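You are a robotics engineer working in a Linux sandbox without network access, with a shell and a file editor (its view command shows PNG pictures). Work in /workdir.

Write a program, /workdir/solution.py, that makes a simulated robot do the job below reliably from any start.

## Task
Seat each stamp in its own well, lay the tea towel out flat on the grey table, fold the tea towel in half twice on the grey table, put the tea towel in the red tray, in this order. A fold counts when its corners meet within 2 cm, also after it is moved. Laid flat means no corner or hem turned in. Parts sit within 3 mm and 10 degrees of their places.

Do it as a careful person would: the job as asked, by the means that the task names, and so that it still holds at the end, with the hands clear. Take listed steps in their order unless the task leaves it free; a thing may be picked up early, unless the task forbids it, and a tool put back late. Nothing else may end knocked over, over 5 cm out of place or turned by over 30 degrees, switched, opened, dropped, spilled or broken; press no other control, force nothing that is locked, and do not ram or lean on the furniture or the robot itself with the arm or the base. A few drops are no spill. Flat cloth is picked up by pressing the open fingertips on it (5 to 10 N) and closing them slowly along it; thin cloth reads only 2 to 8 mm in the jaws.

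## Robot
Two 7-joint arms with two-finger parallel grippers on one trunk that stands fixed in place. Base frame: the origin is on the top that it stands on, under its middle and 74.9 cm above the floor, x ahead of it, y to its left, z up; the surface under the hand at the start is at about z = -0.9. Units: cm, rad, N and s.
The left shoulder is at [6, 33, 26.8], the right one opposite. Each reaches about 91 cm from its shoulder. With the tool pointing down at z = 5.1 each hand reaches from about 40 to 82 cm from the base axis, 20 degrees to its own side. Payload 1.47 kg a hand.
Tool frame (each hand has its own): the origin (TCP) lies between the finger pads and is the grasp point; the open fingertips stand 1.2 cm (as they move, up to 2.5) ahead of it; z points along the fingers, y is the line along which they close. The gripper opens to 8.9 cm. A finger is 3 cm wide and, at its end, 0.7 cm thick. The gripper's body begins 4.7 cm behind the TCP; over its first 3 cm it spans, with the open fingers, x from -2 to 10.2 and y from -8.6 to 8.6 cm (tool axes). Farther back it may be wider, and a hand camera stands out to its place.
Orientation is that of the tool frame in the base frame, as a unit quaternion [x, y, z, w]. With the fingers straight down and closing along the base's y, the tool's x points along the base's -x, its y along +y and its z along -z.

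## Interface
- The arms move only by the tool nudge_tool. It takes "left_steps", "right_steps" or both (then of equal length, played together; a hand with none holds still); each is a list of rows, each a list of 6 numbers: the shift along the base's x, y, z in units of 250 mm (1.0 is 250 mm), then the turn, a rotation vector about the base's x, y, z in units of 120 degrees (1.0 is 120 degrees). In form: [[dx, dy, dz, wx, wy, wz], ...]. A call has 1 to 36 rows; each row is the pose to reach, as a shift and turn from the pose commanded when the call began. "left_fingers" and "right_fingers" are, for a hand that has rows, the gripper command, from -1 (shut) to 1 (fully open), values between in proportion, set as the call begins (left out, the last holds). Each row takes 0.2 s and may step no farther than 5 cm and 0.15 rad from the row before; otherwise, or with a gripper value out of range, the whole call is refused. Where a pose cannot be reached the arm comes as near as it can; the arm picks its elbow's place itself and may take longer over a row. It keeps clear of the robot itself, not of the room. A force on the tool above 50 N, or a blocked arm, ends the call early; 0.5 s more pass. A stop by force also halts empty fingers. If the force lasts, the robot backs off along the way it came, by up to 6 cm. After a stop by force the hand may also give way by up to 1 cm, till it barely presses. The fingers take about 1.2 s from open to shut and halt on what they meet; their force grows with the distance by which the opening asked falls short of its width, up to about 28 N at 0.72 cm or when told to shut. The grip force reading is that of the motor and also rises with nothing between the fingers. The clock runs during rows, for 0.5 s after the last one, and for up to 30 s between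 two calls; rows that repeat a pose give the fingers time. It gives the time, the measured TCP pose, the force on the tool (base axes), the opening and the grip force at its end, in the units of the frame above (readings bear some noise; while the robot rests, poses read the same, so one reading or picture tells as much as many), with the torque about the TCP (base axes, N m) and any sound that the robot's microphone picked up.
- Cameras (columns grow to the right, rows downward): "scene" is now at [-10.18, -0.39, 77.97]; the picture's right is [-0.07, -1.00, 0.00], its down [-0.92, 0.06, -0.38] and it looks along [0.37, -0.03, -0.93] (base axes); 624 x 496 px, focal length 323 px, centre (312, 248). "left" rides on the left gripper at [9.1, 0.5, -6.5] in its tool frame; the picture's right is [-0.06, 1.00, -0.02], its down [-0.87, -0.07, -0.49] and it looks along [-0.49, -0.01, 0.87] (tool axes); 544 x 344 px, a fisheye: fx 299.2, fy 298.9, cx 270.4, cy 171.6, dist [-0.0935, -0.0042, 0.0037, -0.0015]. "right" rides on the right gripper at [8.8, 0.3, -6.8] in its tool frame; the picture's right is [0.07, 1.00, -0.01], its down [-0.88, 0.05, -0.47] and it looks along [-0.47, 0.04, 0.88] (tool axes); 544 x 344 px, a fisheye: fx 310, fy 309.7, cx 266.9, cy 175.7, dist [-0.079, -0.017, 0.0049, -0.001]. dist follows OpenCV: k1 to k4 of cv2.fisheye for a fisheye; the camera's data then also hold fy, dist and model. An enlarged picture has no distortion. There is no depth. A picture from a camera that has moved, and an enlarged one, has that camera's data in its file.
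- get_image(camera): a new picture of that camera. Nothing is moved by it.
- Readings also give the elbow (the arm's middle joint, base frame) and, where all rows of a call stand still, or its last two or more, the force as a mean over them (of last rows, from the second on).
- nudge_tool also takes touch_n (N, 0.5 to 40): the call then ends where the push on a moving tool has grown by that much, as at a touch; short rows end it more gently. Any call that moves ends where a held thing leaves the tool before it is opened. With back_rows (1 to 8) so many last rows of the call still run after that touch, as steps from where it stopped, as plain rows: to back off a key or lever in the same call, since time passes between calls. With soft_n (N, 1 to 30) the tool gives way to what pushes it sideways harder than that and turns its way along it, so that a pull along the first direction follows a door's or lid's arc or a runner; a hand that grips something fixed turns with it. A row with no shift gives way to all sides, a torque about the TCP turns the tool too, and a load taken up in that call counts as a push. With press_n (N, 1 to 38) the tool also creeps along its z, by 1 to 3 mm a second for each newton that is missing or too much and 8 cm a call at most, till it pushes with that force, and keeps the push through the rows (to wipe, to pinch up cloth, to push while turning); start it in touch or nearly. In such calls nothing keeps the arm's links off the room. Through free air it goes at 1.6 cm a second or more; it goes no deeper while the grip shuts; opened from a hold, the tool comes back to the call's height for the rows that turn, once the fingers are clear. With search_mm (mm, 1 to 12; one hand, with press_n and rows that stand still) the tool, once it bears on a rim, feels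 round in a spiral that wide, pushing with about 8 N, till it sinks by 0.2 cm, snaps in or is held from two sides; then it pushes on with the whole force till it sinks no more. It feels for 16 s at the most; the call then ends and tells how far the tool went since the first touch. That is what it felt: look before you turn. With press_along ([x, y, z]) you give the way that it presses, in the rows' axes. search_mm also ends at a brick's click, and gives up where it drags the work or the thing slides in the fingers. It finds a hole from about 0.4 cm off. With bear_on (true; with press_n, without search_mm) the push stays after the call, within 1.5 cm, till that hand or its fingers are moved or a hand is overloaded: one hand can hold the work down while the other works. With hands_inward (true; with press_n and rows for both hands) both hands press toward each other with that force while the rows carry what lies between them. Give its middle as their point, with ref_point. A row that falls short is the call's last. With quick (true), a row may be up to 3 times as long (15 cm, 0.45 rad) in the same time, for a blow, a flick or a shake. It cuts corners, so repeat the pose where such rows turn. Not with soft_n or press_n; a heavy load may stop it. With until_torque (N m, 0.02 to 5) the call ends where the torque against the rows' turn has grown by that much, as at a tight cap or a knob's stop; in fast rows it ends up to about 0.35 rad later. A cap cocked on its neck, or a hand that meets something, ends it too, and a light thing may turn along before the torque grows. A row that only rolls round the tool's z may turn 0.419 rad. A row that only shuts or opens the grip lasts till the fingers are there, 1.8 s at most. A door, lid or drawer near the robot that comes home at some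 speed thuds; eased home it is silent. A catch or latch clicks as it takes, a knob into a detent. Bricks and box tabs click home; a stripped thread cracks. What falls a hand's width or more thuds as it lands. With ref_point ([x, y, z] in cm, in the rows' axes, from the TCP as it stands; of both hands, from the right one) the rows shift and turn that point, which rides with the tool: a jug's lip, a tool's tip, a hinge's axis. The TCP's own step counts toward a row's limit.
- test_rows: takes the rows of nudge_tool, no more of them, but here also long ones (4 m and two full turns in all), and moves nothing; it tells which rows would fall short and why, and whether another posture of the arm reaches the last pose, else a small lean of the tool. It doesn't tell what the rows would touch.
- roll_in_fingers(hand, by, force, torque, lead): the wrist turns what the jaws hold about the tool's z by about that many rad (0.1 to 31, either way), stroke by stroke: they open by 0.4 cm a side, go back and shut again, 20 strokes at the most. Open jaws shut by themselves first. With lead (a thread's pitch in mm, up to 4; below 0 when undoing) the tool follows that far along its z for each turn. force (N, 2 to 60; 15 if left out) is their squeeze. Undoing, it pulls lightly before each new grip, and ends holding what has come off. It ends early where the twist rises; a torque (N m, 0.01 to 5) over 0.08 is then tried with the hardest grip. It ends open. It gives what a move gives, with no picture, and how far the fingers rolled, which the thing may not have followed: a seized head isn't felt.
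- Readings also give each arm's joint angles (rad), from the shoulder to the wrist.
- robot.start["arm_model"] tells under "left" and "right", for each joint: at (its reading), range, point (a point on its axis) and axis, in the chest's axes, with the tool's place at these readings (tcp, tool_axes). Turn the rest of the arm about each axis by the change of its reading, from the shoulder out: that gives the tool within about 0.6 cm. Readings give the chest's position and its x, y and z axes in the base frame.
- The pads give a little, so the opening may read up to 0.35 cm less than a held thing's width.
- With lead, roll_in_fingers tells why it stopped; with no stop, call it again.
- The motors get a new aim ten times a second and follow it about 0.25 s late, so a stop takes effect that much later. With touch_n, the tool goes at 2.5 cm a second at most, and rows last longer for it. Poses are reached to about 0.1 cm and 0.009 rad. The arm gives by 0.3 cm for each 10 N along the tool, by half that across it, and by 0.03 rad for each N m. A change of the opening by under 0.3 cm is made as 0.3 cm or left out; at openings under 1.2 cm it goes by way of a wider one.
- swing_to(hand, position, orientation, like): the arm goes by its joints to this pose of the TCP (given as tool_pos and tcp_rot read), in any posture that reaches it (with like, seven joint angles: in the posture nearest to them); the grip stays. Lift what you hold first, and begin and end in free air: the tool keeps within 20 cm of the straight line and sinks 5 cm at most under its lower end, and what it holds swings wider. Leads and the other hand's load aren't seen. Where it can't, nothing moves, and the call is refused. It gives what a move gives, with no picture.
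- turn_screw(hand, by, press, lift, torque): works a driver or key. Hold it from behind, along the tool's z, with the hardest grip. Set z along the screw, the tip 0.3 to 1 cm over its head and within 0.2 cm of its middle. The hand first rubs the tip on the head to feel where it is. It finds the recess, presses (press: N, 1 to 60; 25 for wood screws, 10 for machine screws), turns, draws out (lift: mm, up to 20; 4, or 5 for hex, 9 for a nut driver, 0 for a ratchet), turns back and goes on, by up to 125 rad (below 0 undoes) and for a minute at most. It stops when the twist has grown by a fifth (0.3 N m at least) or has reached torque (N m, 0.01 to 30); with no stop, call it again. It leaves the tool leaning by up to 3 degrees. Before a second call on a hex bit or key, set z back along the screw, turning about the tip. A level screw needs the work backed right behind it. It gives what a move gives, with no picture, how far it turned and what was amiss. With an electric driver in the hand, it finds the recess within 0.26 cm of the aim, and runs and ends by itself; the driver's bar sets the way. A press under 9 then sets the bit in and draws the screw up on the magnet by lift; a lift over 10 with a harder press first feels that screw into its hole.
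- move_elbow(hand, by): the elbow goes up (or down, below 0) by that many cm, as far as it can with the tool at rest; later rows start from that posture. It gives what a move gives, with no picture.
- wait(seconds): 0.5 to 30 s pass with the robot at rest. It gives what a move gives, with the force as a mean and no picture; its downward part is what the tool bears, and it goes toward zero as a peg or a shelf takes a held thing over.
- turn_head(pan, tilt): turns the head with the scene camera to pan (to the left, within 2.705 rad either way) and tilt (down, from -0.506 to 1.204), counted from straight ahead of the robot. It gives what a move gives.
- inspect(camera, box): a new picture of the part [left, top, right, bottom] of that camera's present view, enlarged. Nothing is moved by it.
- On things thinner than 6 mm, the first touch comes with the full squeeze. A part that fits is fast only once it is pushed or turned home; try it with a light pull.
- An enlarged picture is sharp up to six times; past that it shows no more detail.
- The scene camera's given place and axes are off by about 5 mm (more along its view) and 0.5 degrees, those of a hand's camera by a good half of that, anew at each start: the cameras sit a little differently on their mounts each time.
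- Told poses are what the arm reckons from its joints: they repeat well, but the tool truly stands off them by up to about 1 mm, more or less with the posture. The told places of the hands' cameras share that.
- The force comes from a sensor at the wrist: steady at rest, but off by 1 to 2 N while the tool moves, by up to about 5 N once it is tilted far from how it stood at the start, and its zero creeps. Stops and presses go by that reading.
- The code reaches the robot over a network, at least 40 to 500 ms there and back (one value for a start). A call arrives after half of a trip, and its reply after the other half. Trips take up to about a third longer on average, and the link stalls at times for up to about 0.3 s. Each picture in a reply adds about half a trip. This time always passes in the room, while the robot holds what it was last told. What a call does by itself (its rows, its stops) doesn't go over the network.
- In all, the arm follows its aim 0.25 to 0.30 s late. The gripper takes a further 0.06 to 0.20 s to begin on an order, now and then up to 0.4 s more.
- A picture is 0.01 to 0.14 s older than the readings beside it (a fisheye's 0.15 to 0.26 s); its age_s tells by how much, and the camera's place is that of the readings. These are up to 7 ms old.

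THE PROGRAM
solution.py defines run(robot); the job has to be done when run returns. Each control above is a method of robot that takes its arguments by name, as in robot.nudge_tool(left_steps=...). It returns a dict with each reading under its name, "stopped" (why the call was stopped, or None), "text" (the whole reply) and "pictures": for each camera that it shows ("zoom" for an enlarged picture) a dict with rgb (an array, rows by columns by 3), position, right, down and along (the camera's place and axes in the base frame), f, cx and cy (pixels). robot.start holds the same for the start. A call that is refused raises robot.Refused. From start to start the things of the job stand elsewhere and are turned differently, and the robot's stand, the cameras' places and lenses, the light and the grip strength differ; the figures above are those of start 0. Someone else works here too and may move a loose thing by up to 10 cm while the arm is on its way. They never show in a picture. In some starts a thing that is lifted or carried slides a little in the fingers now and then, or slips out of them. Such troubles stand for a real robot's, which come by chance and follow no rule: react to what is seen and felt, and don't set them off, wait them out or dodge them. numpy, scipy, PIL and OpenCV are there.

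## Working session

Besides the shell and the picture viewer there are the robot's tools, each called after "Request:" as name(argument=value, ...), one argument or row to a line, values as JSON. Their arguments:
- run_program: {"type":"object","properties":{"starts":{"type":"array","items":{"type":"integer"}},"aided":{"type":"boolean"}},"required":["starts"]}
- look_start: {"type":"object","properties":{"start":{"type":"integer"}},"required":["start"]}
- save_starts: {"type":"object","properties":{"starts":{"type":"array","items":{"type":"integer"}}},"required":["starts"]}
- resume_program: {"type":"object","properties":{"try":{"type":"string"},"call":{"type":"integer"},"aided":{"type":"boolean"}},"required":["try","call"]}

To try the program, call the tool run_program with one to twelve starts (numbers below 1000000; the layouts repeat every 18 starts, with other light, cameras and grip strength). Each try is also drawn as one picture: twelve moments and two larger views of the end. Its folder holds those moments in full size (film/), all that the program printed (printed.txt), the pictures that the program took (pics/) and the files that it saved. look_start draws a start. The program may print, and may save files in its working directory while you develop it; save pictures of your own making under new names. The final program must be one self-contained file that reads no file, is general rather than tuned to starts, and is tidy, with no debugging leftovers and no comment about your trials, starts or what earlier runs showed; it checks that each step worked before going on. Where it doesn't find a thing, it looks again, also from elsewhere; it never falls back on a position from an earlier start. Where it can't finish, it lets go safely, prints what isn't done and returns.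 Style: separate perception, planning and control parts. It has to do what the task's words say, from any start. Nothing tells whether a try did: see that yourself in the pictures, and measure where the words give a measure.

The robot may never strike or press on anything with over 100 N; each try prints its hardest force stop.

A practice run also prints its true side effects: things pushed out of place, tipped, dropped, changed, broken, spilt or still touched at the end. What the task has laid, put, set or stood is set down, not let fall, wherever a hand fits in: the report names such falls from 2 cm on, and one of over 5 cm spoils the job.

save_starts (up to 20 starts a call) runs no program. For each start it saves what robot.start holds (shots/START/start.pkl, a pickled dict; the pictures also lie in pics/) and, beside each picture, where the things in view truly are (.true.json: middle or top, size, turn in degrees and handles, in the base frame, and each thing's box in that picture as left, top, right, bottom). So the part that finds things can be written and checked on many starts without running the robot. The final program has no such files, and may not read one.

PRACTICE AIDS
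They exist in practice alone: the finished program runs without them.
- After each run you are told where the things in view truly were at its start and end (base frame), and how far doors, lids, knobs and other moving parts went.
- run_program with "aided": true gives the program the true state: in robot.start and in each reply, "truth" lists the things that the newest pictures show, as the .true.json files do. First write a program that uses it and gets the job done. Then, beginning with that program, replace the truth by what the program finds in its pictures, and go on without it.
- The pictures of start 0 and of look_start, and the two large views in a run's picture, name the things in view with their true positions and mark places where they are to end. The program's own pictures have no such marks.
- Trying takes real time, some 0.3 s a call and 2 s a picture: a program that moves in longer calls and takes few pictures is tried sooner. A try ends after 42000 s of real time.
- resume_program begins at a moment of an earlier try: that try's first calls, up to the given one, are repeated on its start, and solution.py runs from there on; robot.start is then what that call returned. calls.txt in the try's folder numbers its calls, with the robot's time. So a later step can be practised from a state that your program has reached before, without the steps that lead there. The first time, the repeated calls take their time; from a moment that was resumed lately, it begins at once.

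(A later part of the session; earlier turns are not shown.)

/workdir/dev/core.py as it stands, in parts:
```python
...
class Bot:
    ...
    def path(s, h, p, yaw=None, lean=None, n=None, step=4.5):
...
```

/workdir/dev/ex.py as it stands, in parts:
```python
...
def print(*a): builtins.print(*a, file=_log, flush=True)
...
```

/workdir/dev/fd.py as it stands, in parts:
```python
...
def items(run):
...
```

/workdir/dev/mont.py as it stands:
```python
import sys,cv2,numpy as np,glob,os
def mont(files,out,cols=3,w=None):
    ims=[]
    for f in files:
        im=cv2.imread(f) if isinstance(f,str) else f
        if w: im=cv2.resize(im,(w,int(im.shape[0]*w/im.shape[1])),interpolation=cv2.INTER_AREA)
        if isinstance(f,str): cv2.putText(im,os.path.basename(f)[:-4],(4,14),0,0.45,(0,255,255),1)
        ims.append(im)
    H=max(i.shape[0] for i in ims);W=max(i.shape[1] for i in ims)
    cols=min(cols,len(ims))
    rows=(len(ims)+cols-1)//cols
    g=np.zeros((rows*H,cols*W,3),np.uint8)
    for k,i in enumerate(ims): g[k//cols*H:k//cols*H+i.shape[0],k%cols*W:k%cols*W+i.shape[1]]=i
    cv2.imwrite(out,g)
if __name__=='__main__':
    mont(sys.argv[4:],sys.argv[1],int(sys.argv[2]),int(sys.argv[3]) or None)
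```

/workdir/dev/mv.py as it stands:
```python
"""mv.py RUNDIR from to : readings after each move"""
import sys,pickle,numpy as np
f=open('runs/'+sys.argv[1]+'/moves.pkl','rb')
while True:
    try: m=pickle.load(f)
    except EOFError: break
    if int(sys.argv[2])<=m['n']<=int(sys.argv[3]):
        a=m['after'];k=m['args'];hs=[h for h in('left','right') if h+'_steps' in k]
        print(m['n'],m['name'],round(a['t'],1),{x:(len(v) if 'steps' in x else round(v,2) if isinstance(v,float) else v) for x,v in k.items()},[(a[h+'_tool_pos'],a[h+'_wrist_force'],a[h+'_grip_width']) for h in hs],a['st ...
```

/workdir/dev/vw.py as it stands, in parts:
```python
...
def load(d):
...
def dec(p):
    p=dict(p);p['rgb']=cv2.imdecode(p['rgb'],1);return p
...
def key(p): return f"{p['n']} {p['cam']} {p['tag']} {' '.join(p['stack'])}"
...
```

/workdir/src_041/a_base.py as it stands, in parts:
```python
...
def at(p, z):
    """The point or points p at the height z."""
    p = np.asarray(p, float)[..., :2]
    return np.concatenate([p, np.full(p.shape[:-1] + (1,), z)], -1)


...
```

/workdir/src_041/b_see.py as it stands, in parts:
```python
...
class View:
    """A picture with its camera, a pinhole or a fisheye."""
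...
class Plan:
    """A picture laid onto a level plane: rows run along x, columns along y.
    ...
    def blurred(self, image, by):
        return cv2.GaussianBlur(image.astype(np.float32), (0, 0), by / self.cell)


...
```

```bash
cd /workdir && ls runs/042_start73 runs/042_start73/pics; grep 'SETBACK stopped in row 26' runs/042_start83/log.txt | cut -c150-; sed -n 1,60p runs/042_start83/log.txt | cut -c1-260 | grep -n 't=1[3-7]'; python3 dev/mv.py 042_start83 92 104; cat dev/lib.py; cat dev/vw.py
```

```text
runs/042_start73:
calls.txt
film
film.png
log.txt
moves.pkl
pics
printed.txt
solution.py
views.pkl

runs/042_start73/pics:
000_left.json
000_left.png
000_right.json
000_right.png
000_scene.json
000_scene.png
001_scene.json
001_scene.png
002_left.json
002_left.png
003_right.json
003_right.png
009_zoom.json
009_zoom.png
ded pose is now the measured one ['run', 'place', '_move', 'move']
8:[99 t=156] PICK round [ 53.23 -33.4    1.22] 1.68
9:[100 t=162]   STOP stopped in row 26 (right hand): the force on the tool passed its limit at 94 N (the readings are from after the stop); the commanded pose is now the measured one
10:[100 t=162] SETBACK stopped in row 26 (right hand): the force on the tool passed its limit at 94 N (the readings are from after the stop); the commanded pose is now the measured one ['run', 'place', '_move', 'move']
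92 wait 146.8 {'seconds': 0.5} [] 
94 nudge_tool 149.1 {'right_steps': 2} [([53.25, -33.24, 7.46], [0.0, -0.3, 0.0], 3.4)] 
95 wait 150.3 {'seconds': 0.5} [] 
97 nudge_tool 152.3 {'right_steps': 1, 'right_fingers': -0.35} [([53.34, -33.35, 7.26], [0.0, -0.3, 0.2], 2.92)] 
98 nudge_tool 154.3 {'right_steps': 6, 'touch_n': 5} [([53.21, -33.42, 4.29], [0.0, -0.1, -0.2], 2.92)] 
99 nudge_tool 155.9 {'right_steps': 1, 'right_fingers': -1.0} [([53.21, -33.42, 4.32], [-0.1, 0.0, 0.1], 1.68)] 
100 nudge_tool 162.1 {'right_steps': 26} [([47.46, -36.7, 6.58], [1.5, -0.4, 2.2], 1.68)] stopped in row 26 (right hand): the force on the tool passed its limit at 94 N (the readings are from after the stop); the commanded pose is now the measured one
101 nudge_tool 163.5 {'right_steps': 1, 'right_fingers': -0.33} [([47.14, -36.69, 6.24], [-0.4, -0.3, -0.2], 2.95)] 
102 nudge_tool 164.8 {'right_steps': 3} [([47.13, -36.69, 10.25], [-0.3, -0.4, -0.1], 2.95)] 
103 nudge_tool 168.8 {'right_steps': 16, 'right_fingers': 1.0} [([49.91, -36.97, 28.11], [0.0, -0.2, 0.0], 8.88)] 
104 wait 170.0 {'seconds': 0.5} [] 
import sys,glob,pickle,re
sys.path.insert(0,'/workdir/dev')
from mont import mont
for _f in sorted(glob.glob('/workdir/src/*.py')): exec(compile(open(_f).read(),_f,'exec'))
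np.set_printoptions(precision=2,suppress=True,linewidth=200)
S7=[0,1,2,3,4,6,7,9,11,13,14,15]
def d7(s):
    D=pickle.load(open(f'/workdir/runs/007_start{s}/data.pkl','rb')); T={}
    for t in D['truth']: T.setdefault(t['name'],t)
    return D['views'],T
NAMES=dict(star='yellow star stamp',triangle='green triangle stamp',round='red round stamp',square='blue square stamp',hexagon='teal hexagon stamp',heart='pink heart stamp')
"""vw.py RUN starts(comma|all) regex(on 'n cam tag stack') cols width [pick e.g. -1 or 0:3]"""
import sys,glob,re,pickle,cv2,numpy as np
sys.path.insert(0,'dev')
from mont import mont
def load(d):
    out=[]
    try:
        with open(d+'/views.pkl','rb') as f:
            while True:
                try: out.append(pickle.load(f))
                except EOFError: break
    except FileNotFoundError: pass
    return out
def dec(p):
    p=dict(p);p['rgb']=cv2.imdecode(p['rgb'],1);return p
def dirs(run,starts='all'):
    ds=sorted(glob.glob(f'runs/{int(run):03d}_*'),key=lambda d:int(re.findall(r'start(\d+)',d)[0]))
    return ds if starts=='all' else [d for s in starts.split(',') for d in ds if re.findall(r'start(\d+)',d)[0]==s]
def key(p): return f"{p['n']} {p['cam']} {p['tag']} {' '.join(p['stack'])}"
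if __name__=='__main__':
    ims=[]
    for d in dirs(sys.argv[1],sys.argv[2]):
        V=[p for p in load(d) if re.search(sys.argv[3],key(p))]
        if len(sys.argv)>6:
            s=sys.argv[6]; V=V[slice(*[int(x) if x else None for x in s.split(':')])] if ':' in s else V[int(s):][:1]
        for p in V:
            im=dec(p)['rgb'][...,::-1];w=int(sys.argv[5]);im=cv2.resize(im,(w,im.shape[0]*w//im.shape[1]),interpolation=cv2.INTER_AREA)
            cv2.putText(im,f"s{d.split('start')[1]} {p['n']} {p['cam'][0]} {p['tag']}",(3,12),0,0.42,(255,0,255),1);ims.append(im)
    print(len(ims));mont(ims,'out/m.png',int(sys.argv[4]))
```

```bash
cd /workdir && cat src/c_stamps.py
```

```text
# ======================================================================================
# Perception: stamps and wells
# ======================================================================================

class Shape:
    """The outline of a well of the usual size, about the axis of its stamp's knob."""

    def __init__(self, name, polygon, symmetry, colour):
        self.name, self.period, self.colour = name, 2 * np.pi / symmetry, np.array(colour)
        self.perimeter = norm(polygon - np.roll(polygon, 1, 0)).sum()
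        self.area = abs(cross(polygon, np.roll(polygon, 1, 0)).sum()) / 2
        inside = cv2.fillPoly(np.zeros((801, 801), np.uint8), [np.int32(polygon[:, ::-1] * 1600 + 6400)], 1, shift=4)
        field = ndi.distance_transform_edt(1 - inside) - ndi.distance_transform_edt(inside) + inside
        self._field = ndi.gaussian_filter(field / 100, 1.5)

    def distance(self, points):
        """How far the points lie outside the outline."""
        return ndi.map_coordinates(self._field, np.moveaxis(points * 100 + 400, -1, 0), order=1, mode="nearest")


def regular(radii):
    return direction(np.arange(len(radii)) * 2 * np.pi / len(radii)) * np.array(radii)[:, None]


HALF_HEART = np.array([[1.94, 0], [0.11, 1.65], [-0.71, 1.96], [-1.43, 1.66], [-1.77, 0.97], [-1.59, 0.37], [-1.24, 0]])
SHAPES = (
    Shape("round", regular([1.8] * 48), 48, (0.36, 0.8)),
    Shape("triangle", regular([2.32] * 3), 3, (0.15, -0.33)),
    Shape("star", regular([2.11, 1.17] * 5), 5, (0.66, 0.1)),
    Shape("heart", np.vstack([HALF_HEART, HALF_HEART[-2:0:-1] * (1, -1)]), 1, (0.07, 0.35)),
    Shape("hexagon", regular([2.024] * 6), 6, (-0.27, -0.48)),
    Shape("square", regular([2.213] * 4), 4, (-0.46, -0.24)),
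)
WOOD = np.array([0.46, 0.22])
OTHER_COLOURS = [WOOD, (0.62, 0.36), (0.26, 0.2), (0.0, 0.0)]
PLAY = 0.07           # a stamp's outline lies this far inside that of its well
BASE_HEIGHT = 1.25    # from a stamp's foot to its coloured face
KNOB_HEIGHT = 2.55    # from there to its top
WELL_DEPTH = 0.72
HOLDER_SIZE = np.array([11.7, 17.1])

Sighting = namedtuple("Sighting", "camera points")
Toppled = namedtuple("Toppled", "score knob yaw")


class Face(namedtuple("Face", "centre yaw lean scale support")):
    """Where a well's mouth or a stamp's coloured face is, and the share of its outline that was seen."""

    @property
    def axes(self):
        return tool_axes(self.yaw, self.lean) * (1, -1, -1)

    @property
    def up(self):
        return self.axes[:, 2]

    def meet(self, camera, points):
        """Where the lines of sight through the points meet the face's plane."""
        sight, up = points - camera, self.up
        return camera + sight * ((self.centre - camera) @ up / (sight @ up))[..., None]

    def misses(self, shape, sighting, play):
        own = (self.meet(*sighting) - self.centre) @ self.axes[:, :2]
        return (shape.distance(own / self.scale) + play) * self.scale


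def match_face(shape, sighting, scale, play, reach):
    """A first guess at the level face whose outline passes through most of the points."""
    points = sighting.points[::1 + len(sighting.points) // 90]
    middle = np.array(cv2.minEnclosingCircle(points[:, :2].astype(np.float32))[0])
    ticks = np.arange(-reach, reach + 0.01, 0.1)
    centres = middle + np.stack(np.meshgrid(ticks, ticks), -1).reshape(-1, 2)
    yaws = np.arange(0, shape.period, 0.09)
    misses = np.array([shape.distance(turned(points[:, :2] - centres[:, None], -yaw) / scale) + play for yaw in yaws])
    scores = (np.exp(-(misses / 0.1) ** 2) - 0.5 * (misses > 0.2)).sum(-1)
    i, j = np.unravel_index(scores.argmax(), scores.shape)
    return Face(at(centres[j], points[0, 2]), yaws[i], np.zeros(2), scale, 0.0)


def fit_face(shape, sightings, guess, play, height=0.001, lean=0.001, scale=0.001):
    """Refine a guess on outlines seen from one or more places; the last three are its uncertainties."""
    def face(v):
        return Face(guess.centre + v[:3], guess.yaw + v[3], guess.lean + v[4:6], guess.scale + v[6], 0.0)

    def misses(v):
        return np.concatenate([face(v).misses(shape, sighting, play) for sighting in sightings])

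    def residuals(v, tolerance):
        m = misses(v)
        return np.r_[m / np.hypot(1, m / tolerance) / 0.06, v / (9, 9, height, 0.3, lean, lean, scale)]

    values = np.zeros(7)
    for tolerance in (0.12, 0.04):
        values = least_squares(residuals, values, args=(tolerance,), method="lm", max_nfev=400, xtol=1e-5).x
    seen = (np.abs(misses(values)) < 0.035).sum() * 0.05 / len(sightings)
    return face(values)._replace(support=seen / shape.perimeter / guess.scale)


def find_holder(plan, allowed):
    """The outline of the wooden holder, or None."""
    warm = allowed & plan.seen & (plan.yellow > 0.15) & (plan.red > 0.09) & (plan.red < 0.37)
    wood = largest(plan.opened(plan.closed(warm, 0.3), 0.3))
    wood = largest(plan.opened(ndi.binary_fill_holes(plan.closed(wood, 1.6)), 3.5))
    return Box.around(plan.xy[wood]) if plan.area(wood) > 80 else None


def board_under(holder):
    """The board is nearly as grey as the table, but its cleats keep the holder at its near end."""
    return Box(holder.centre + 7.3 * direction(holder.yaw), np.array([33.0, 21.4]), holder.yaw)


def find_wells(plan, holder=None):
    """The empty wells that are in full view, by shape: in the holder's top if that is known, else level."""
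    warm = plan.shown & (plan.yellow + plan.red > 0.2)
    top = ndi.maximum_filter(plan.blurred(plan.light * warm, 0.3), int(4.5 / plan.cell))
    wood = plan.grown(warm & (plan.light > 0.6 * top), -0.1)
    level = plan.blurred(plan.light * wood, 0.5) / (plan.blurred(wood, 0.5) + 1e-9)
    dark = plan.shown & (warm | ~plan.seen) & ((plan.light < 0.74 * level) | ~plan.grown(wood, 0.5))
    wells = {}
    for part in plan.parts(plan.opened(dark, 0.06), 5, 15):
        sighting = Sighting(plan.view.position, at(plan.outline(part, 0.05), plan.z))
        fits = []
        for shape in SHAPES:
            scale = np.sqrt(plan.area(part) / shape.area)
            if 0.85 < scale < 1.15:
                guess = match_face(shape, sighting, scale, plan.cell / 2, 0.2)
                fits.append((np.abs(guess.misses(shape, sighting, plan.cell / 2)).mean(), shape, guess))
        if fits:
            _, shape, guess = min(fits, key=lambda fit: fit[0])
            if holder:
                guess = guess._replace(centre=holder.meet(sighting.camera, guess.centre), lean=holder.lean)
            well = fit_face(shape, [sighting], guess, plan.cell / 2, scale=0.1)
            if well.support > 0.7 and np.abs(well.misses(shape, sighting, plan.cell / 2)).mean() < 0.05:
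                wells[shape] = well
    return wells


def colour_classes(plan):
    """For each cell the index of the nearest colour: those of the stamps first, then wood and the rest."""
    colours = [shape.colour for shape in SHAPES] + OTHER_COLOURS
    nearest = np.argmin([np.hypot(plan.yellow - yellow, plan.red - red) for yellow, red in colours], 0)
    return np.where(plan.seen, nearest, -1)


def bare_wood(plan):
    return plan.opened(plan.seen & (plan.yellow > 0.22) & (plan.red > 0.05) & (plan.red < 0.42), 0.3)


def clear_of_towel(plan, allowed):
    """The towel's print has the stamps' colours, but cream around it."""
    cream = plan.opened(allowed & plan.seen & (plan.yellow > 0.05) & (plan.yellow < 0.22) & (np.abs(plan.red) < 0.08), 0.25)
    cloth = plan.opened(ndi.binary_fill_holes(plan.closed(cream, 3.0)), 1.5)
    return allowed & ~plan.grown(cloth, 1.5)


def clear_of_stamps(plan, allowed, stamps):
    return np.all([allowed] + [norm(plan.xy - plan.view.slide(face.centre, plan.z)[:2]) > 2.5 for face in stamps.values()], 0)


def find_stamps(plan, allowed, scale, known):
    """The known stamps, and those of the others that stand upright in a wide view."""
    classes, likely = colour_classes(plan), allowed & (plan.blurred(bare_wood(plan), 1.0) > 0.03)
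    stamps = dict(known)
    for shape in (shape for shape in SHAPES if shape not in known):
        strength = plan.opened(classes == SHAPES.index(shape), 0.15) * unlike_wood(plan, shape) ** 2
        strength = (plan.blurred(strength, 1.1) - plan.blurred(strength, 2.5)) * clear_of_stamps(plan, likely, stamps)
        for _ in range(6):
            if strength.max() < 0.0015 or shape in stamps:
                break
            place = plan.xy[np.unravel_index(strength.argmax(), strength.shape)]
            strength[norm(plan.xy - place) < 3] = 0
            sighting = sight_stamp(Plan(plan.view, at(place, plan.z), 3.5, 0.04, plan.grey, False), shape)
            if sighting:
                face = fit_face(shape, [sighting], match_face(shape, sighting, scale, PLAY, 0.8), PLAY, lean=0.1, scale=0.03)
                if face.support > 0.28 and np.mean(face.misses(shape, sighting, PLAY) > 0.4) < 0.3:
                    stamps[shape] = face
    return stamps


def find_toppled(plan, allowed):
    """On grey ground a stamp on its side shows as a wooden T. Gives its knob's end and heading, or None."""
    ticks = np.arange(-int(3.8 / plan.cell), int(3.8 / plan.cell) + 1) * plan.cell
    around = np.stack(np.meshgrid(ticks, ticks, indexing="ij"), -1)
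    wood, yaws, scores = np.float32(allowed & bare_wood(plan)), np.arange(0, 2 * np.pi, 0.13), []
    for yaw in yaws:
        along, across = np.moveaxis(turned(around, -yaw), -1, 0)
        inside = (along > -2.7) & (along < 0.6) & (np.abs(across) < np.where(along < -1.4, 1.7, 0.8))
        scores.append(cv2.filter2D(wood, -1, (inside - 0.5) * (norm(around) < 3.8)) * plan.cell ** 2)
    i, *cell = np.unravel_index(np.argmax(scores), np.shape(scores))
    return Toppled(np.max(scores), plan.xy[tuple(cell)] + 0.7 * direction(yaws[i]), yaws[i]) if np.max(scores) > 1.7 else None


def find_rubber(plans, stamps):
    """The same on wood, from views all round: the farther behind it a camera is, the more of its red rubber it sees."""
    areas, middles = [], []
    for plan in plans:
        red = clear_of_stamps(plan, clear_of_towel(plan, plan.seen), stamps) & (plan.red > 0.42)
        cells = plan.xy[largest(plan.opened(red, 0.08))]
        areas.append(len(cells) * plan.cell ** 2)
        middles.append(cells.sum(0) / max(len(cells), 1))
    if sum(areas) < 1.5:
        return None
    rubber, weights = np.average(middles, 0, np.square(areas)), np.sqrt(np.add(areas, 0.2))
    slopes = np.array([(at(rubber, plan.z) - plan.view.position) / (plan.view.position[2] - plan.z) for plan in plans])
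    yaw = heading(np.linalg.lstsq(slopes * weights[:, None], areas * weights, rcond=None)[0])
    return Toppled(sum(areas), rubber + 3.5 * direction(yaw), yaw)


def unlike_wood(plan, shape):
    return (np.dstack([plan.yellow, plan.red]) - WOOD) @ unit(shape.colour - WOOD)


def sight_stamp(plan, shape):
    """The outline of what is seen of the stamp's coloured face, or None."""
    rough = plan.opened(colour_classes(plan) == SHAPES.index(shape), 0.08)
    if plan.area(rough) < 0.6:
        return None
    purity, colours = unlike_wood(plan, shape), plan.blurred(np.dstack([plan.yellow, plan.red]), 0.015)
    own = np.median(colours[rough & (purity >= np.sort(purity[rough])[-int(1.5 / plan.cell ** 2):][0])], 0)
    backdrop = np.percentile(colours[plan.seen], 65, axis=0)
    mask = plan.seen & ((colours - backdrop) @ unit(own - backdrop) > 0.4 * norm(own - backdrop))
    mask &= np.any([norm(colours - gloss * own) < (0.09 + 0.11 * norm(own)) * gloss ** 2 for gloss in (1.0, 0.85, 0.72)], 0)
    parts = plan.parts(plan.opened(plan.closed(mask, 0.03), 0.05), 0.25)
    if not parts:
        return None
    return Sighting(plan.view.position, at(np.vstack([plan.outline(part, 0.05) for part in parts]), plan.z))


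def locate_stamp(shape, sightings, scale):
    """The stamp's face, with its height and lean, from two or more sightings that agree; else None."""
    if len(sightings) < 2 or None in sightings:
        return None
    guesses = [match_face(shape, sighting, scale, PLAY, 0.6) for sighting in sightings]
    levels = [fit_face(shape, sightings, guess, PLAY, height=0.5, scale=0.01) for guess in guesses]
    level = max(levels, key=lambda fit: fit.support)
    starts = [level] + [level._replace(lean=0.2 * direction(way * np.pi / 2)) for way in range(4)]
    leant = [fit_face(shape, sightings, start, PLAY, height=0.5, lean=0.3, scale=0.01) for start in starts]
    face = max(leant, key=lambda fit: fit.support)
    if norm(face.lean) < 0.1 or face.support < 1.12 * level.support:
        face = level
    agreeing = sum(np.mean(np.abs(face.misses(shape, sighting, PLAY)) < 0.05) > 0.25 for sighting in sightings)
    return face if agreeing > 1 else None


def sits_in_well(face, holder):
    """Within the holder's outline a stamp can be level and this low only in a well."""
    ahead, aside, height = (face.centre - holder.centre) @ holder.axes / holder.scale
    return abs(ahead) < 5 and abs(aside) < 8 and abs(height - BASE_HEIGHT + WELL_DEPTH + 0.1) < 0.35 and norm(face.lean) < 0.15


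def calibrate(sightings):
    """From wells seen in several views of one camera: its error on its mount, and where the wells are."""
    shapes = [shape for shape in SHAPES if sum(shape in wells for _, wells in sightings) > 1]
    marks = [(view, shapes.index(shape), view.project(well.centre))
             for view, wells in sightings for shape, well in wells.items() if shape in shapes]

    def residuals(v):
        places = v[6:].reshape(-1, 3)
        misses = [(view.corrected(v[:6]).project(places[i]) - pixel) / view.focal / 0.0015 for view, i, pixel in marks]
        return np.r_[np.ravel(misses), v[:3] / 0.25, v[3:6] / 0.005]

    start = [np.mean([wells[shape].centre for _, wells in sightings if shape in wells], 0) for shape in shapes]
    fit = least_squares(residuals, np.r_[np.zeros(6), np.ravel(start)])
    return fit.x[:6], dict(zip(shapes, fit.x[6:].reshape(-1, 3))), np.sqrt(np.mean(fit.fun ** 2))


def holder_face(places, sightings, error):
    """The holder's top, through the mouths of its wells."""
    points = np.array(list(places.values()))
    spread = points - points.mean(0)
    slope = np.linalg.solve(spread[:, :2].T @ spread[:, :2] + np.eye(2), spread[:, :2].T @ spread[:, 2])
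    scales = [well.scale * (view.corrected(error).position - places[shape])[2] / (view.position - well.centre)[2]
              for view, wells in sightings for shape, well in wells.items() if shape in places]
    return Face(points.mean(0), 0.0, slope, np.median(scales), 1.0)
```

```bash
cd /workdir && python3 - <<'E'
import sys; sys.path.insert(0,'dev')
from vw import *
ims=[]
for p in load('runs/042_start73'): ims.append(cv2.resize(dec(p)['rgb'][...,::-1],(620,400)))
ims.append(cv2.resize(cv2.imread('runs/042_start73/pics/000_scene.png'),(503,400)))
V=[p for p in load('runs/042_start83') if 215<p['n']<236]
for p in V: print(key(p))
for p in V[-4:]:
    im=dec(p)['rgb'][...,::-1]; ims.append(cv2.resize(im,(im.shape[1]*400//im.shape[0],400)))
mont(ims,'out/m.png',3)
E
```

```text
216 right _seat run _survey _wide_views _view plan
219 right _seat run _survey _wide_views _view plan
222 right _seat run _survey _wide_views _view plan
225 right _seat g run _inspect_holder _view plan
228 right _seat g run _inspect_holder _view plan
231 right _pick _place g _pick _view plan
234 right _pick place _place g _pick plan
```

View /workdir/out/m.png

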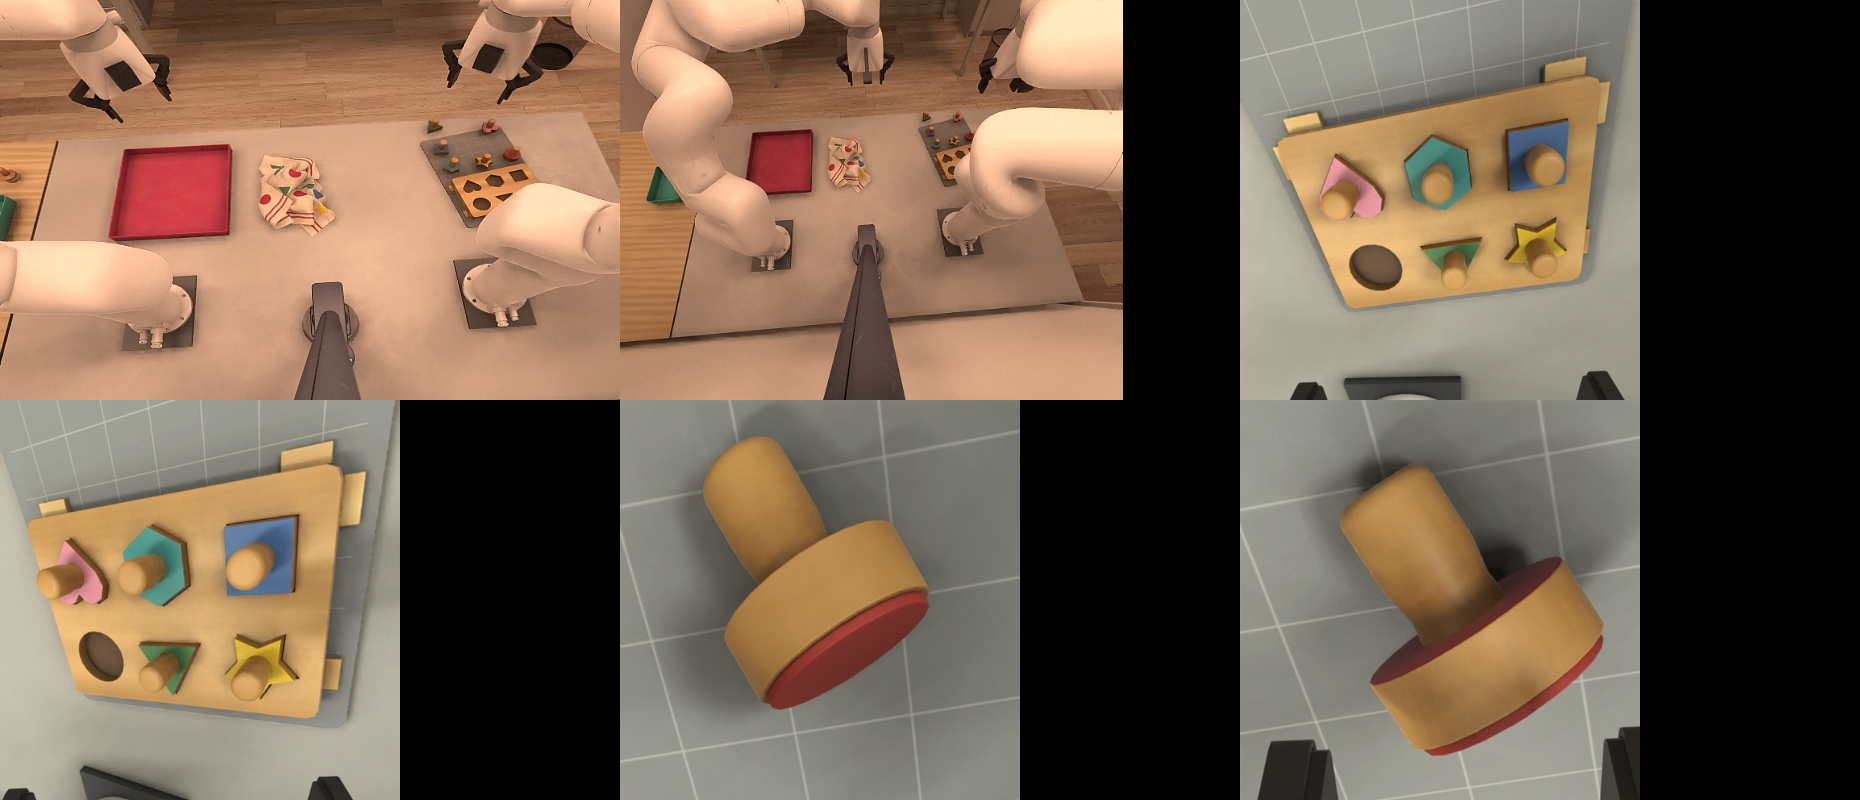

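```bash
cd /workdir && cat > dev/t41.py <<'E'
exec(open('dev/lib.py').read())
import json,os
seen={}
for d in sorted(glob.glob('runs/*_start*'))+sorted(glob.glob('shots/*')):
    m=re.findall(r'start(\d+)$',d) or re.findall(r'shots/(\d+)$',d)
    if not m: continue
    f=d+'/pics/000_scene.png'
    if os.path.exists(f): seen.setdefault(int(m[0]),d)
out=[]
for s,d in sorted(seen.items()):
    row=[s]
    for cam in ('scene','left','right'):
        j=json.load(open(f'{d}/pics/000_{cam}.json')); j['rgb']=cv2.imread(f'{d}/pics/000_{cam}.png')[...,::-1]
        v=View(j)
        c={'scene':(22,0),'left':(24,0),'right':(40,-55)}[cam]
        p=Plan(v,at(c,0),np.array([4,12]) if cam!='right' else np.array([10,4]),0.25,(0,0),False)
        row+=[np.median(p.yellow[p.seen]),np.median(p.red[p.seen]),np.median(p.light[p.seen])]
    out.append(row)
out=np.array(out)
for k,cam in enumerate(('scene','left','right')):
    for j,n in enumerate(('yellow','red','light')):
        c=out[:,1+3*k+j]; o=np.argsort(c); o=o[~np.isnan(c[o])]
        print(cam,n,' '.join(f'{int(out[i,0])}:{c[i]:.2f}' for i in list(o[:4])+list(o[-5:])),'sd %.3f'%np.nanstd(c))
print(len(out))
E
python3 dev/t41.py 2>&1 | tail -12
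```

```text
numpy/_core/_methods.py:144: RuntimeWarning: invalid value encountered in divide
  ret = ret.dtype.type(ret / rcount)
scene yellow 11:-0.12 26:-0.10 34:-0.07 61:-0.06 56:0.13 25:0.14 60:0.14 29:0.15 73:0.34 sd 0.067
scene red 48:-0.09 46:-0.08 36:-0.08 34:-0.06 27:0.08 45:0.09 56:0.11 80:0.12 73:0.27 sd 0.053
scene light 81:118.30 48:118.99 44:125.52 11:126.41 56:184.60 61:184.98 82:186.03 65:189.02 73:192.93 sd 18.389
left yellow 36:-0.04 38:-0.01 8:0.01 26:0.02 0:0.07 78:0.09 25:0.12 68:0.14 76:0.16 sd 0.053
left red 57:-0.09 8:-0.05 82:-0.01 75:0.01 21:0.05 25:0.05 0:0.07 78:0.07 68:0.09 sd 0.047
left light 8:172.49 26:181.51 38:182.52 79:183.71 78:202.90 68:203.87 21:210.41 0:214.82 57:217.62 sd 13.177
right yellow 12:-0.11 39:-0.11 62:-0.09 46:-0.09 18:0.11 19:0.11 83:0.11 60:0.13 25:0.16 sd 0.056
right red 39:-0.12 55:-0.08 2:-0.08 50:-0.07 18:0.09 83:0.09 61:0.11 22:0.11 58:0.12 sd 0.051
right light 11:135.35 27:137.83 29:139.53 81:141.15 82:210.95 45:219.85 76:221.40 7:222.71 12:224.89 sd 22.118
74
```

Request:
save_starts(
  starts=[1000,1001,1002,1003,1004,1005,1006,1007,1008,1009,1010,1011,1012,1013,1014,1015,1016,1017,1018,1019],
)

```text
shots/1000: start.pkl, pics/000_scene.true.json, pics/000_right.true.json, pics/000_left.true.json
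shots/1001: start.pkl, pics/000_scene.true.json, pics/000_right.true.json, pics/000_left.true.json
shots/1002: start.pkl, pics/000_scene.true.json, pics/000_right.true.json, pics/000_left.true.json
shots/1003: start.pkl, pics/000_scene.true.json, pics/000_right.true.json, pics/000_left.true.json
shots/1004: start.pkl, pics/000_scene.true.json, pics/000_right.true.json, pics/000_left.true.json
shots/1005: start.pkl, pics/000_scene.true.json, pics/000_right.true.json, pics/000_left.true.json
shots/1006: start.pkl, pics/000_scene.true.json, pics/000_right.true.json, pics/000_left.true.json
shots/1007: start.pkl, pics/000_scene.true.json, pics/000_right.true.json, pics/000_left.true.json
shots/1008: start.pkl, pics/000_scene.true.json, pics/000_right.true.json, pics/000_left.true.json
shots/1009: start.pkl, pics/000_scene.true.json, pics/000_right.true.json, pics/000_left.true.json
shots/1010: start.pkl, pics/000_scene.true.json, pics/000_right.true.json, pics/000_left.true.json
shots/1011: start.pkl, pics/000_scene.true.json, pics/000_right.true.json, pics/000_left.true.json
shots/1012: start.pkl, pics/000_scene.true.json, pics/000_right.true.json, pics/000_left.true.json
shots/1013: start.pkl, pics/000_scene.true.json, pics/000_right.true.json, pics/000_left.true.json
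shots/1014: start.pkl, pics/000_scene.true.json, pics/000_right.true.json, pics/000_left.true.json
shots/1015: start.pkl, pics/000_scene.true.json, pics/000_right.true.json, pics/000_left.true.json
shots/1016: start.pkl, pics/000_scene.true.json, pics/000_right.true.json, pics/000_left.true.json
shots/1017: start.pkl, pics/000_scene.true.json, pics/000_right.true.json, pics/000_left.true.json
shots/1018: start.pkl, pics/000_scene.true.json, pics/000_right.true.json, pics/000_left.true.json
shots/1019: start.pkl, pics/000_scene.true.json, pics/000_right.true.json, pics/000_left.true.json
```

```bash
cd /workdir && python3 - <<'E'
import sys,cv2; sys.path.insert(0,'dev')
from mont import mont
mont([cv2.resize(cv2.imread(f'runs/042_start73/pics/000_{c}.png'),(500,340)) for c in ('scene','left','right')],'out/m.png',3)
E
```

```text
(no output)
```

View /workdir/out/m.png

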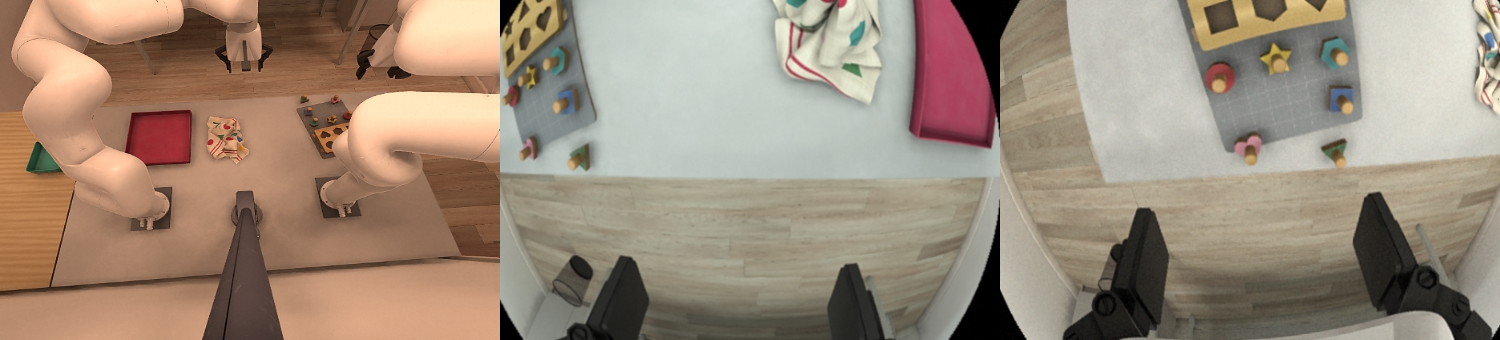

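Request:
save_starts(
  starts=[1020,1021,1022,1023,1024,1025,1026,1027,1028,1029,1030,1031,1032,1033,1034,1035,1036,1037,1038,1039],
)

```text
shots/1020: start.pkl, pics/000_scene.true.json, pics/000_right.true.json, pics/000_left.true.json
shots/1021: start.pkl, pics/000_scene.true.json, pics/000_right.true.json, pics/000_left.true.json
shots/1022: start.pkl, pics/000_scene.true.json, pics/000_right.true.json, pics/000_left.true.json
shots/1023: start.pkl, pics/000_scene.true.json, pics/000_right.true.json, pics/000_left.true.json
shots/1024: start.pkl, pics/000_scene.true.json, pics/000_right.true.json, pics/000_left.true.json
shots/1025: start.pkl, pics/000_scene.true.json, pics/000_right.true.json, pics/000_left.true.json
shots/1026: start.pkl, pics/000_scene.true.json, pics/000_right.true.json, pics/000_left.true.json
shots/1027: start.pkl, pics/000_scene.true.json, pics/000_right.true.json, pics/000_left.true.json
shots/1028: start.pkl, pics/000_scene.true.json, pics/000_right.true.json, pics/000_left.true.json
shots/1029: start.pkl, pics/000_scene.true.json, pics/000_right.true.json, pics/000_left.true.json
shots/1030: start.pkl, pics/000_scene.true.json, pics/000_right.true.json, pics/000_left.true.json
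shots/1031: start.pkl, pics/000_scene.true.json, pics/000_right.true.json, pics/000_left.true.json
shots/1032: start.pkl, pics/000_scene.true.json, pics/000_right.true.json, pics/000_left.true.json
shots/1033: start.pkl, pics/000_scene.true.json, pics/000_right.true.json, pics/000_left.true.json
shots/1034: start.pkl, pics/000_scene.true.json, pics/000_right.true.json, pics/000_left.true.json
shots/1035: start.pkl, pics/000_scene.true.json, pics/000_right.true.json, pics/000_left.true.json
shots/1036: start.pkl, pics/000_scene.true.json, pics/000_right.true.json, pics/000_left.true.json
shots/1037: start.pkl, pics/000_scene.true.json, pics/000_right.true.json, pics/000_left.true.json
shots/1038: start.pkl, pics/000_scene.true.json, pics/000_right.true.json, pics/000_left.true.json
shots/1039: start.pkl, pics/000_scene.true.json, pics/000_right.true.json, pics/000_left.true.json
```

Request:
save_starts(
  starts=[1040,1041,1042,1043,1044,1045,1046,1047,1048,1049,1050,1051,1052,1053,1054,1055,1056,1057,1058,1059],
)

```text
shots/1040: start.pkl, pics/000_scene.true.json, pics/000_right.true.json, pics/000_left.true.json
shots/1041: start.pkl, pics/000_scene.true.json, pics/000_right.true.json, pics/000_left.true.json
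shots/1042: start.pkl, pics/000_scene.true.json, pics/000_right.true.json, pics/000_left.true.json
shots/1043: start.pkl, pics/000_scene.true.json, pics/000_right.true.json, pics/000_left.true.json
shots/1044: start.pkl, pics/000_scene.true.json, pics/000_right.true.json, pics/000_left.true.json
shots/1045: start.pkl, pics/000_scene.true.json, pics/000_right.true.json, pics/000_left.true.json
shots/1046: start.pkl, pics/000_scene.true.json, pics/000_right.true.json, pics/000_left.true.json
shots/1047: start.pkl, pics/000_scene.true.json, pics/000_right.true.json, pics/000_left.true.json
shots/1048: start.pkl, pics/000_scene.true.json, pics/000_right.true.json, pics/000_left.true.json
shots/1049: start.pkl, pics/000_scene.true.json, pics/000_right.true.json, pics/000_left.true.json
shots/1050: start.pkl, pics/000_scene.true.json, pics/000_right.true.json, pics/000_left.true.json
shots/1051: start.pkl, pics/000_scene.true.json, pics/000_right.true.json, pics/000_left.true.json
shots/1052: start.pkl, pics/000_scene.true.json, pics/000_right.true.json, pics/000_left.true.json
shots/1053: start.pkl, pics/000_scene.true.json, pics/000_right.true.json, pics/000_left.true.json
shots/1054: start.pkl, pics/000_scene.true.json, pics/000_right.true.json, pics/000_left.true.json
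shots/1055: start.pkl, pics/000_scene.true.json, pics/000_right.true.json, pics/000_left.true.json
shots/1056: start.pkl, pics/000_scene.true.json, pics/000_right.true.json, pics/000_left.true.json
shots/1057: start.pkl, pics/000_scene.true.json, pics/000_right.true.json, pics/000_left.true.json
shots/1058: start.pkl, pics/000_scene.true.json, pics/000_right.true.json, pics/000_left.true.json
shots/1059: start.pkl, pics/000_scene.true.json, pics/000_right.true.json, pics/000_left.true.json
```

Request:
save_starts(
  starts=[1060,1061,1062,1063,1064,1065,1066,1067,1068,1069,1070,1071,1072,1073,1074,1075,1076,1077,1078,1079],
)

```text
shots/1060: start.pkl, pics/000_scene.true.json, pics/000_right.true.json, pics/000_left.true.json
shots/1061: start.pkl, pics/000_scene.true.json, pics/000_right.true.json, pics/000_left.true.json
shots/1062: start.pkl, pics/000_scene.true.json, pics/000_right.true.json, pics/000_left.true.json
shots/1063: start.pkl, pics/000_scene.true.json, pics/000_right.true.json, pics/000_left.true.json
shots/1064: start.pkl, pics/000_scene.true.json, pics/000_right.true.json, pics/000_left.true.json
shots/1065: start.pkl, pics/000_scene.true.json, pics/000_right.true.json, pics/000_left.true.json
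shots/1066: start.pkl, pics/000_scene.true.json, pics/000_right.true.json, pics/000_left.true.json
shots/1067: start.pkl, pics/000_scene.true.json, pics/000_right.true.json, pics/000_left.true.json
shots/1068: start.pkl, pics/000_scene.true.json, pics/000_right.true.json, pics/000_left.true.json
shots/1069: start.pkl, pics/000_scene.true.json, pics/000_right.true.json, pics/000_left.true.json
shots/1070: start.pkl, pics/000_scene.true.json, pics/000_right.true.json, pics/000_left.true.json
shots/1071: start.pkl, pics/000_scene.true.json, pics/000_right.true.json, pics/000_left.true.json
shots/1072: start.pkl, pics/000_scene.true.json, pics/000_right.true.json, pics/000_left.true.json
shots/1073: start.pkl, pics/000_scene.true.json, pics/000_right.true.json, pics/000_left.true.json
shots/1074: start.pkl, pics/000_scene.true.json, pics/000_right.true.json, pics/000_left.true.json
shots/1075: start.pkl, pics/000_scene.true.json, pics/000_right.true.json, pics/000_left.true.json
shots/1076: start.pkl, pics/000_scene.true.json, pics/000_right.true.json, pics/000_left.true.json
shots/1077: start.pkl, pics/000_scene.true.json, pics/000_right.true.json, pics/000_left.true.json
shots/1078: start.pkl, pics/000_scene.true.json, pics/000_right.true.json, pics/000_left.true.json
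shots/1079: start.pkl, pics/000_scene.true.json, pics/000_right.true.json, pics/000_left.true.json
```

Request:
save_starts(
  starts=[1080,1081,1082,1083,1084,1085,1086,1087,1088,1089,1090,1091,1092,1093,1094,1095,1096,1097,1098,1099],
)

```text
shots/1080: start.pkl, pics/000_scene.true.json, pics/000_right.true.json, pics/000_left.true.json
shots/1081: start.pkl, pics/000_scene.true.json, pics/000_right.true.json, pics/000_left.true.json
shots/1082: start.pkl, pics/000_scene.true.json, pics/000_right.true.json, pics/000_left.true.json
shots/1083: start.pkl, pics/000_scene.true.json, pics/000_right.true.json, pics/000_left.true.json
shots/1084: start.pkl, pics/000_scene.true.json, pics/000_right.true.json, pics/000_left.true.json
shots/1085: start.pkl, pics/000_scene.true.json, pics/000_right.true.json, pics/000_left.true.json
shots/1086: start.pkl, pics/000_scene.true.json, pics/000_right.true.json, pics/000_left.true.json
shots/1087: start.pkl, pics/000_scene.true.json, pics/000_right.true.json, pics/000_left.true.json
shots/1088: start.pkl, pics/000_scene.true.json, pics/000_right.true.json, pics/000_left.true.json
shots/1089: start.pkl, pics/000_scene.true.json, pics/000_right.true.json, pics/000_left.true.json
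shots/1090: start.pkl, pics/000_scene.true.json, pics/000_right.true.json, pics/000_left.true.json
shots/1091: start.pkl, pics/000_scene.true.json, pics/000_right.true.json, pics/000_left.true.json
shots/1092: start.pkl, pics/000_scene.true.json, pics/000_right.true.json, pics/000_left.true.json
shots/1093: start.pkl, pics/000_scene.true.json, pics/000_right.true.json, pics/000_left.true.json
shots/1094: start.pkl, pics/000_scene.true.json, pics/000_right.true.json, pics/000_left.true.json
shots/1095: start.pkl, pics/000_scene.true.json, pics/000_right.true.json, pics/000_left.true.json
shots/1096: start.pkl, pics/000_scene.true.json, pics/000_right.true.json, pics/000_left.true.json
shots/1097: start.pkl, pics/000_scene.true.json, pics/000_right.true.json, pics/000_left.true.json
shots/1098: start.pkl, pics/000_scene.true.json, pics/000_right.true.json, pics/000_left.true.json
shots/1099: start.pkl, pics/000_scene.true.json, pics/000_right.true.json, pics/000_left.true.json
```

```bash
cd /workdir && cat > dev/t41.py <<'E'
exec(open('dev/lib.py').read())
import json,os
seen={}
for d in sorted(glob.glob('runs/*_start*'))+sorted(glob.glob('shots/*')):
    m=re.findall(r'start(\d+)$',d) or re.findall(r'shots/(\d+)$',d)
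    if not m: continue
    f=d+'/pics/000_scene.png'
    if os.path.exists(f): seen.setdefault(int(m[0]),d)
out=[]
for s,d in sorted(seen.items()):
    row=[s]
    for cam in ('scene','left','right'):
        j=json.load(open(f'{d}/pics/000_{cam}.json')); j['rgb']=cv2.imread(f'{d}/pics/000_{cam}.png')[...,::-1]
        v=View(j)
        p=Plan(v,at((22,0) if cam=='scene' else (40,-10),0),np.array([4,12]) if cam=='scene' else np.array([15,55]),0.25,(0,0),False)
        y,r=p.blurred(p.yellow,0.4)[p.seen],p.blurred(p.red,0.4)[p.seen]
        H,a,b=np.histogram2d(y,r,100,((-.6,.6),(-.6,.6))); i,k=np.unravel_index(ndi.gaussian_filter(H,1).argmax(),H.shape)
        n=np.hypot(y-a[i]-.006,r-b[k]-.006)<0.03
        row+=[np.median(y[n]),np.median(r[n]),np.median(p.light[p.seen][n]),np.std(p.yellow[p.seen][n])*10,np.mean(p.light[p.seen][n]>250)]
    out.append(row)
out=np.array(out)
for k,cam in enumerate(('scene','left','right')):
    for j,n in enumerate(('yellow','red','light','noise')):
        c=out[:,1+5*k+j]; o=np.argsort(c); o=o[~np.isnan(c[o])]
        print(cam,n,' '.join(f'{int(out[i,0])}:{c[i]:.2f}' for i in list(o[:4])+list(o[-5:])),'sd %.3f'%np.nanstd(c))
print(len(out))
E
python3 dev/t41.py 2>&1 | tail -13
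```

```text
scene yellow 1096:-0.17 11:-0.12 1019:-0.10 26:-0.10 60:0.14 29:0.15 1011:0.17 1037:0.17 73:0.34 sd 0.062
scene red 1086:-0.13 1002:-0.11 1033:-0.11 1054:-0.11 80:0.12 1083:0.12 1005:0.13 1043:0.14 73:0.26 sd 0.053
scene light 1056:108.51 48:117.42 81:118.30 43:125.43 1010:187.15 65:189.02 73:192.97 1071:194.13 1035:234.77 sd 17.818
scene noise 1077:0.02 56:0.02 1071:0.02 38:0.02 1061:0.07 4:0.07 25:0.08 79:0.08 1087:0.09 sd 0.014
left yellow 48:-0.14 1075:-0.14 37:-0.13 1052:-0.12 1008:0.13 1071:0.14 60:0.14 76:0.16 70:0.19 sd 0.058
left red 1069:-0.15 1052:-0.15 1038:-0.10 1001:-0.10 1039:0.10 1015:0.11 1014:0.11 1077:0.13 60:0.15 sd 0.052
left light 9:119.69 43:130.57 81:134.70 4:134.87 1049:220.43 1028:228.23 1002:231.76 1059:246.53 1013:254.73 sd 21.696
left noise 1013:0.07 1003:0.07 1088:0.07 44:0.07 1027:0.12 69:0.12 1055:0.12 1077:0.13 1019:0.13 sd 0.012
right yellow 1043:-0.11 12:-0.11 1063:-0.10 1017:-0.10 60:0.13 25:0.16 1018:0.17 1039:0.18 1081:0.25 sd 0.062
right red 1047:-0.12 39:-0.11 1043:-0.11 1098:-0.09 1039:0.10 61:0.11 22:0.11 58:0.12 1081:0.18 sd 0.051
right light 29:142.96 27:145.45 11:146.37 1047:146.60 1064:222.78 7:223.51 1049:226.93 1004:227.69 1021:240.93 sd 18.745
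right noise 1037:0.06 1069:0.07 1099:0.08 11:0.08 14:0.12 1089:0.12 66:0.12 1095:0.12 1064:0.12 sd 0.011
174
```

```bash
cd /workdir && python3 - <<'E'
import sys,cv2; sys.path.insert(0,'dev')
from mont import mont
L=[(1035,'scene'),(1056,'scene'),(1096,'scene'),(1013,'left'),(1059,'left'),(1002,'left'),(1021,'right'),(1081,'right'),(1004,'right')]
ims=[]
for s,c in L:
    im=cv2.resize(cv2.imread(f'shots/{s}/pics/000_{c}.png'),(500,330)); cv2.putText(im,f'{s} {c}',(3,14),0,0.5,(255,0,255),1); ims.append(im)
mont(ims,'out/m.png',3)
E
```

```text
(no output)
```

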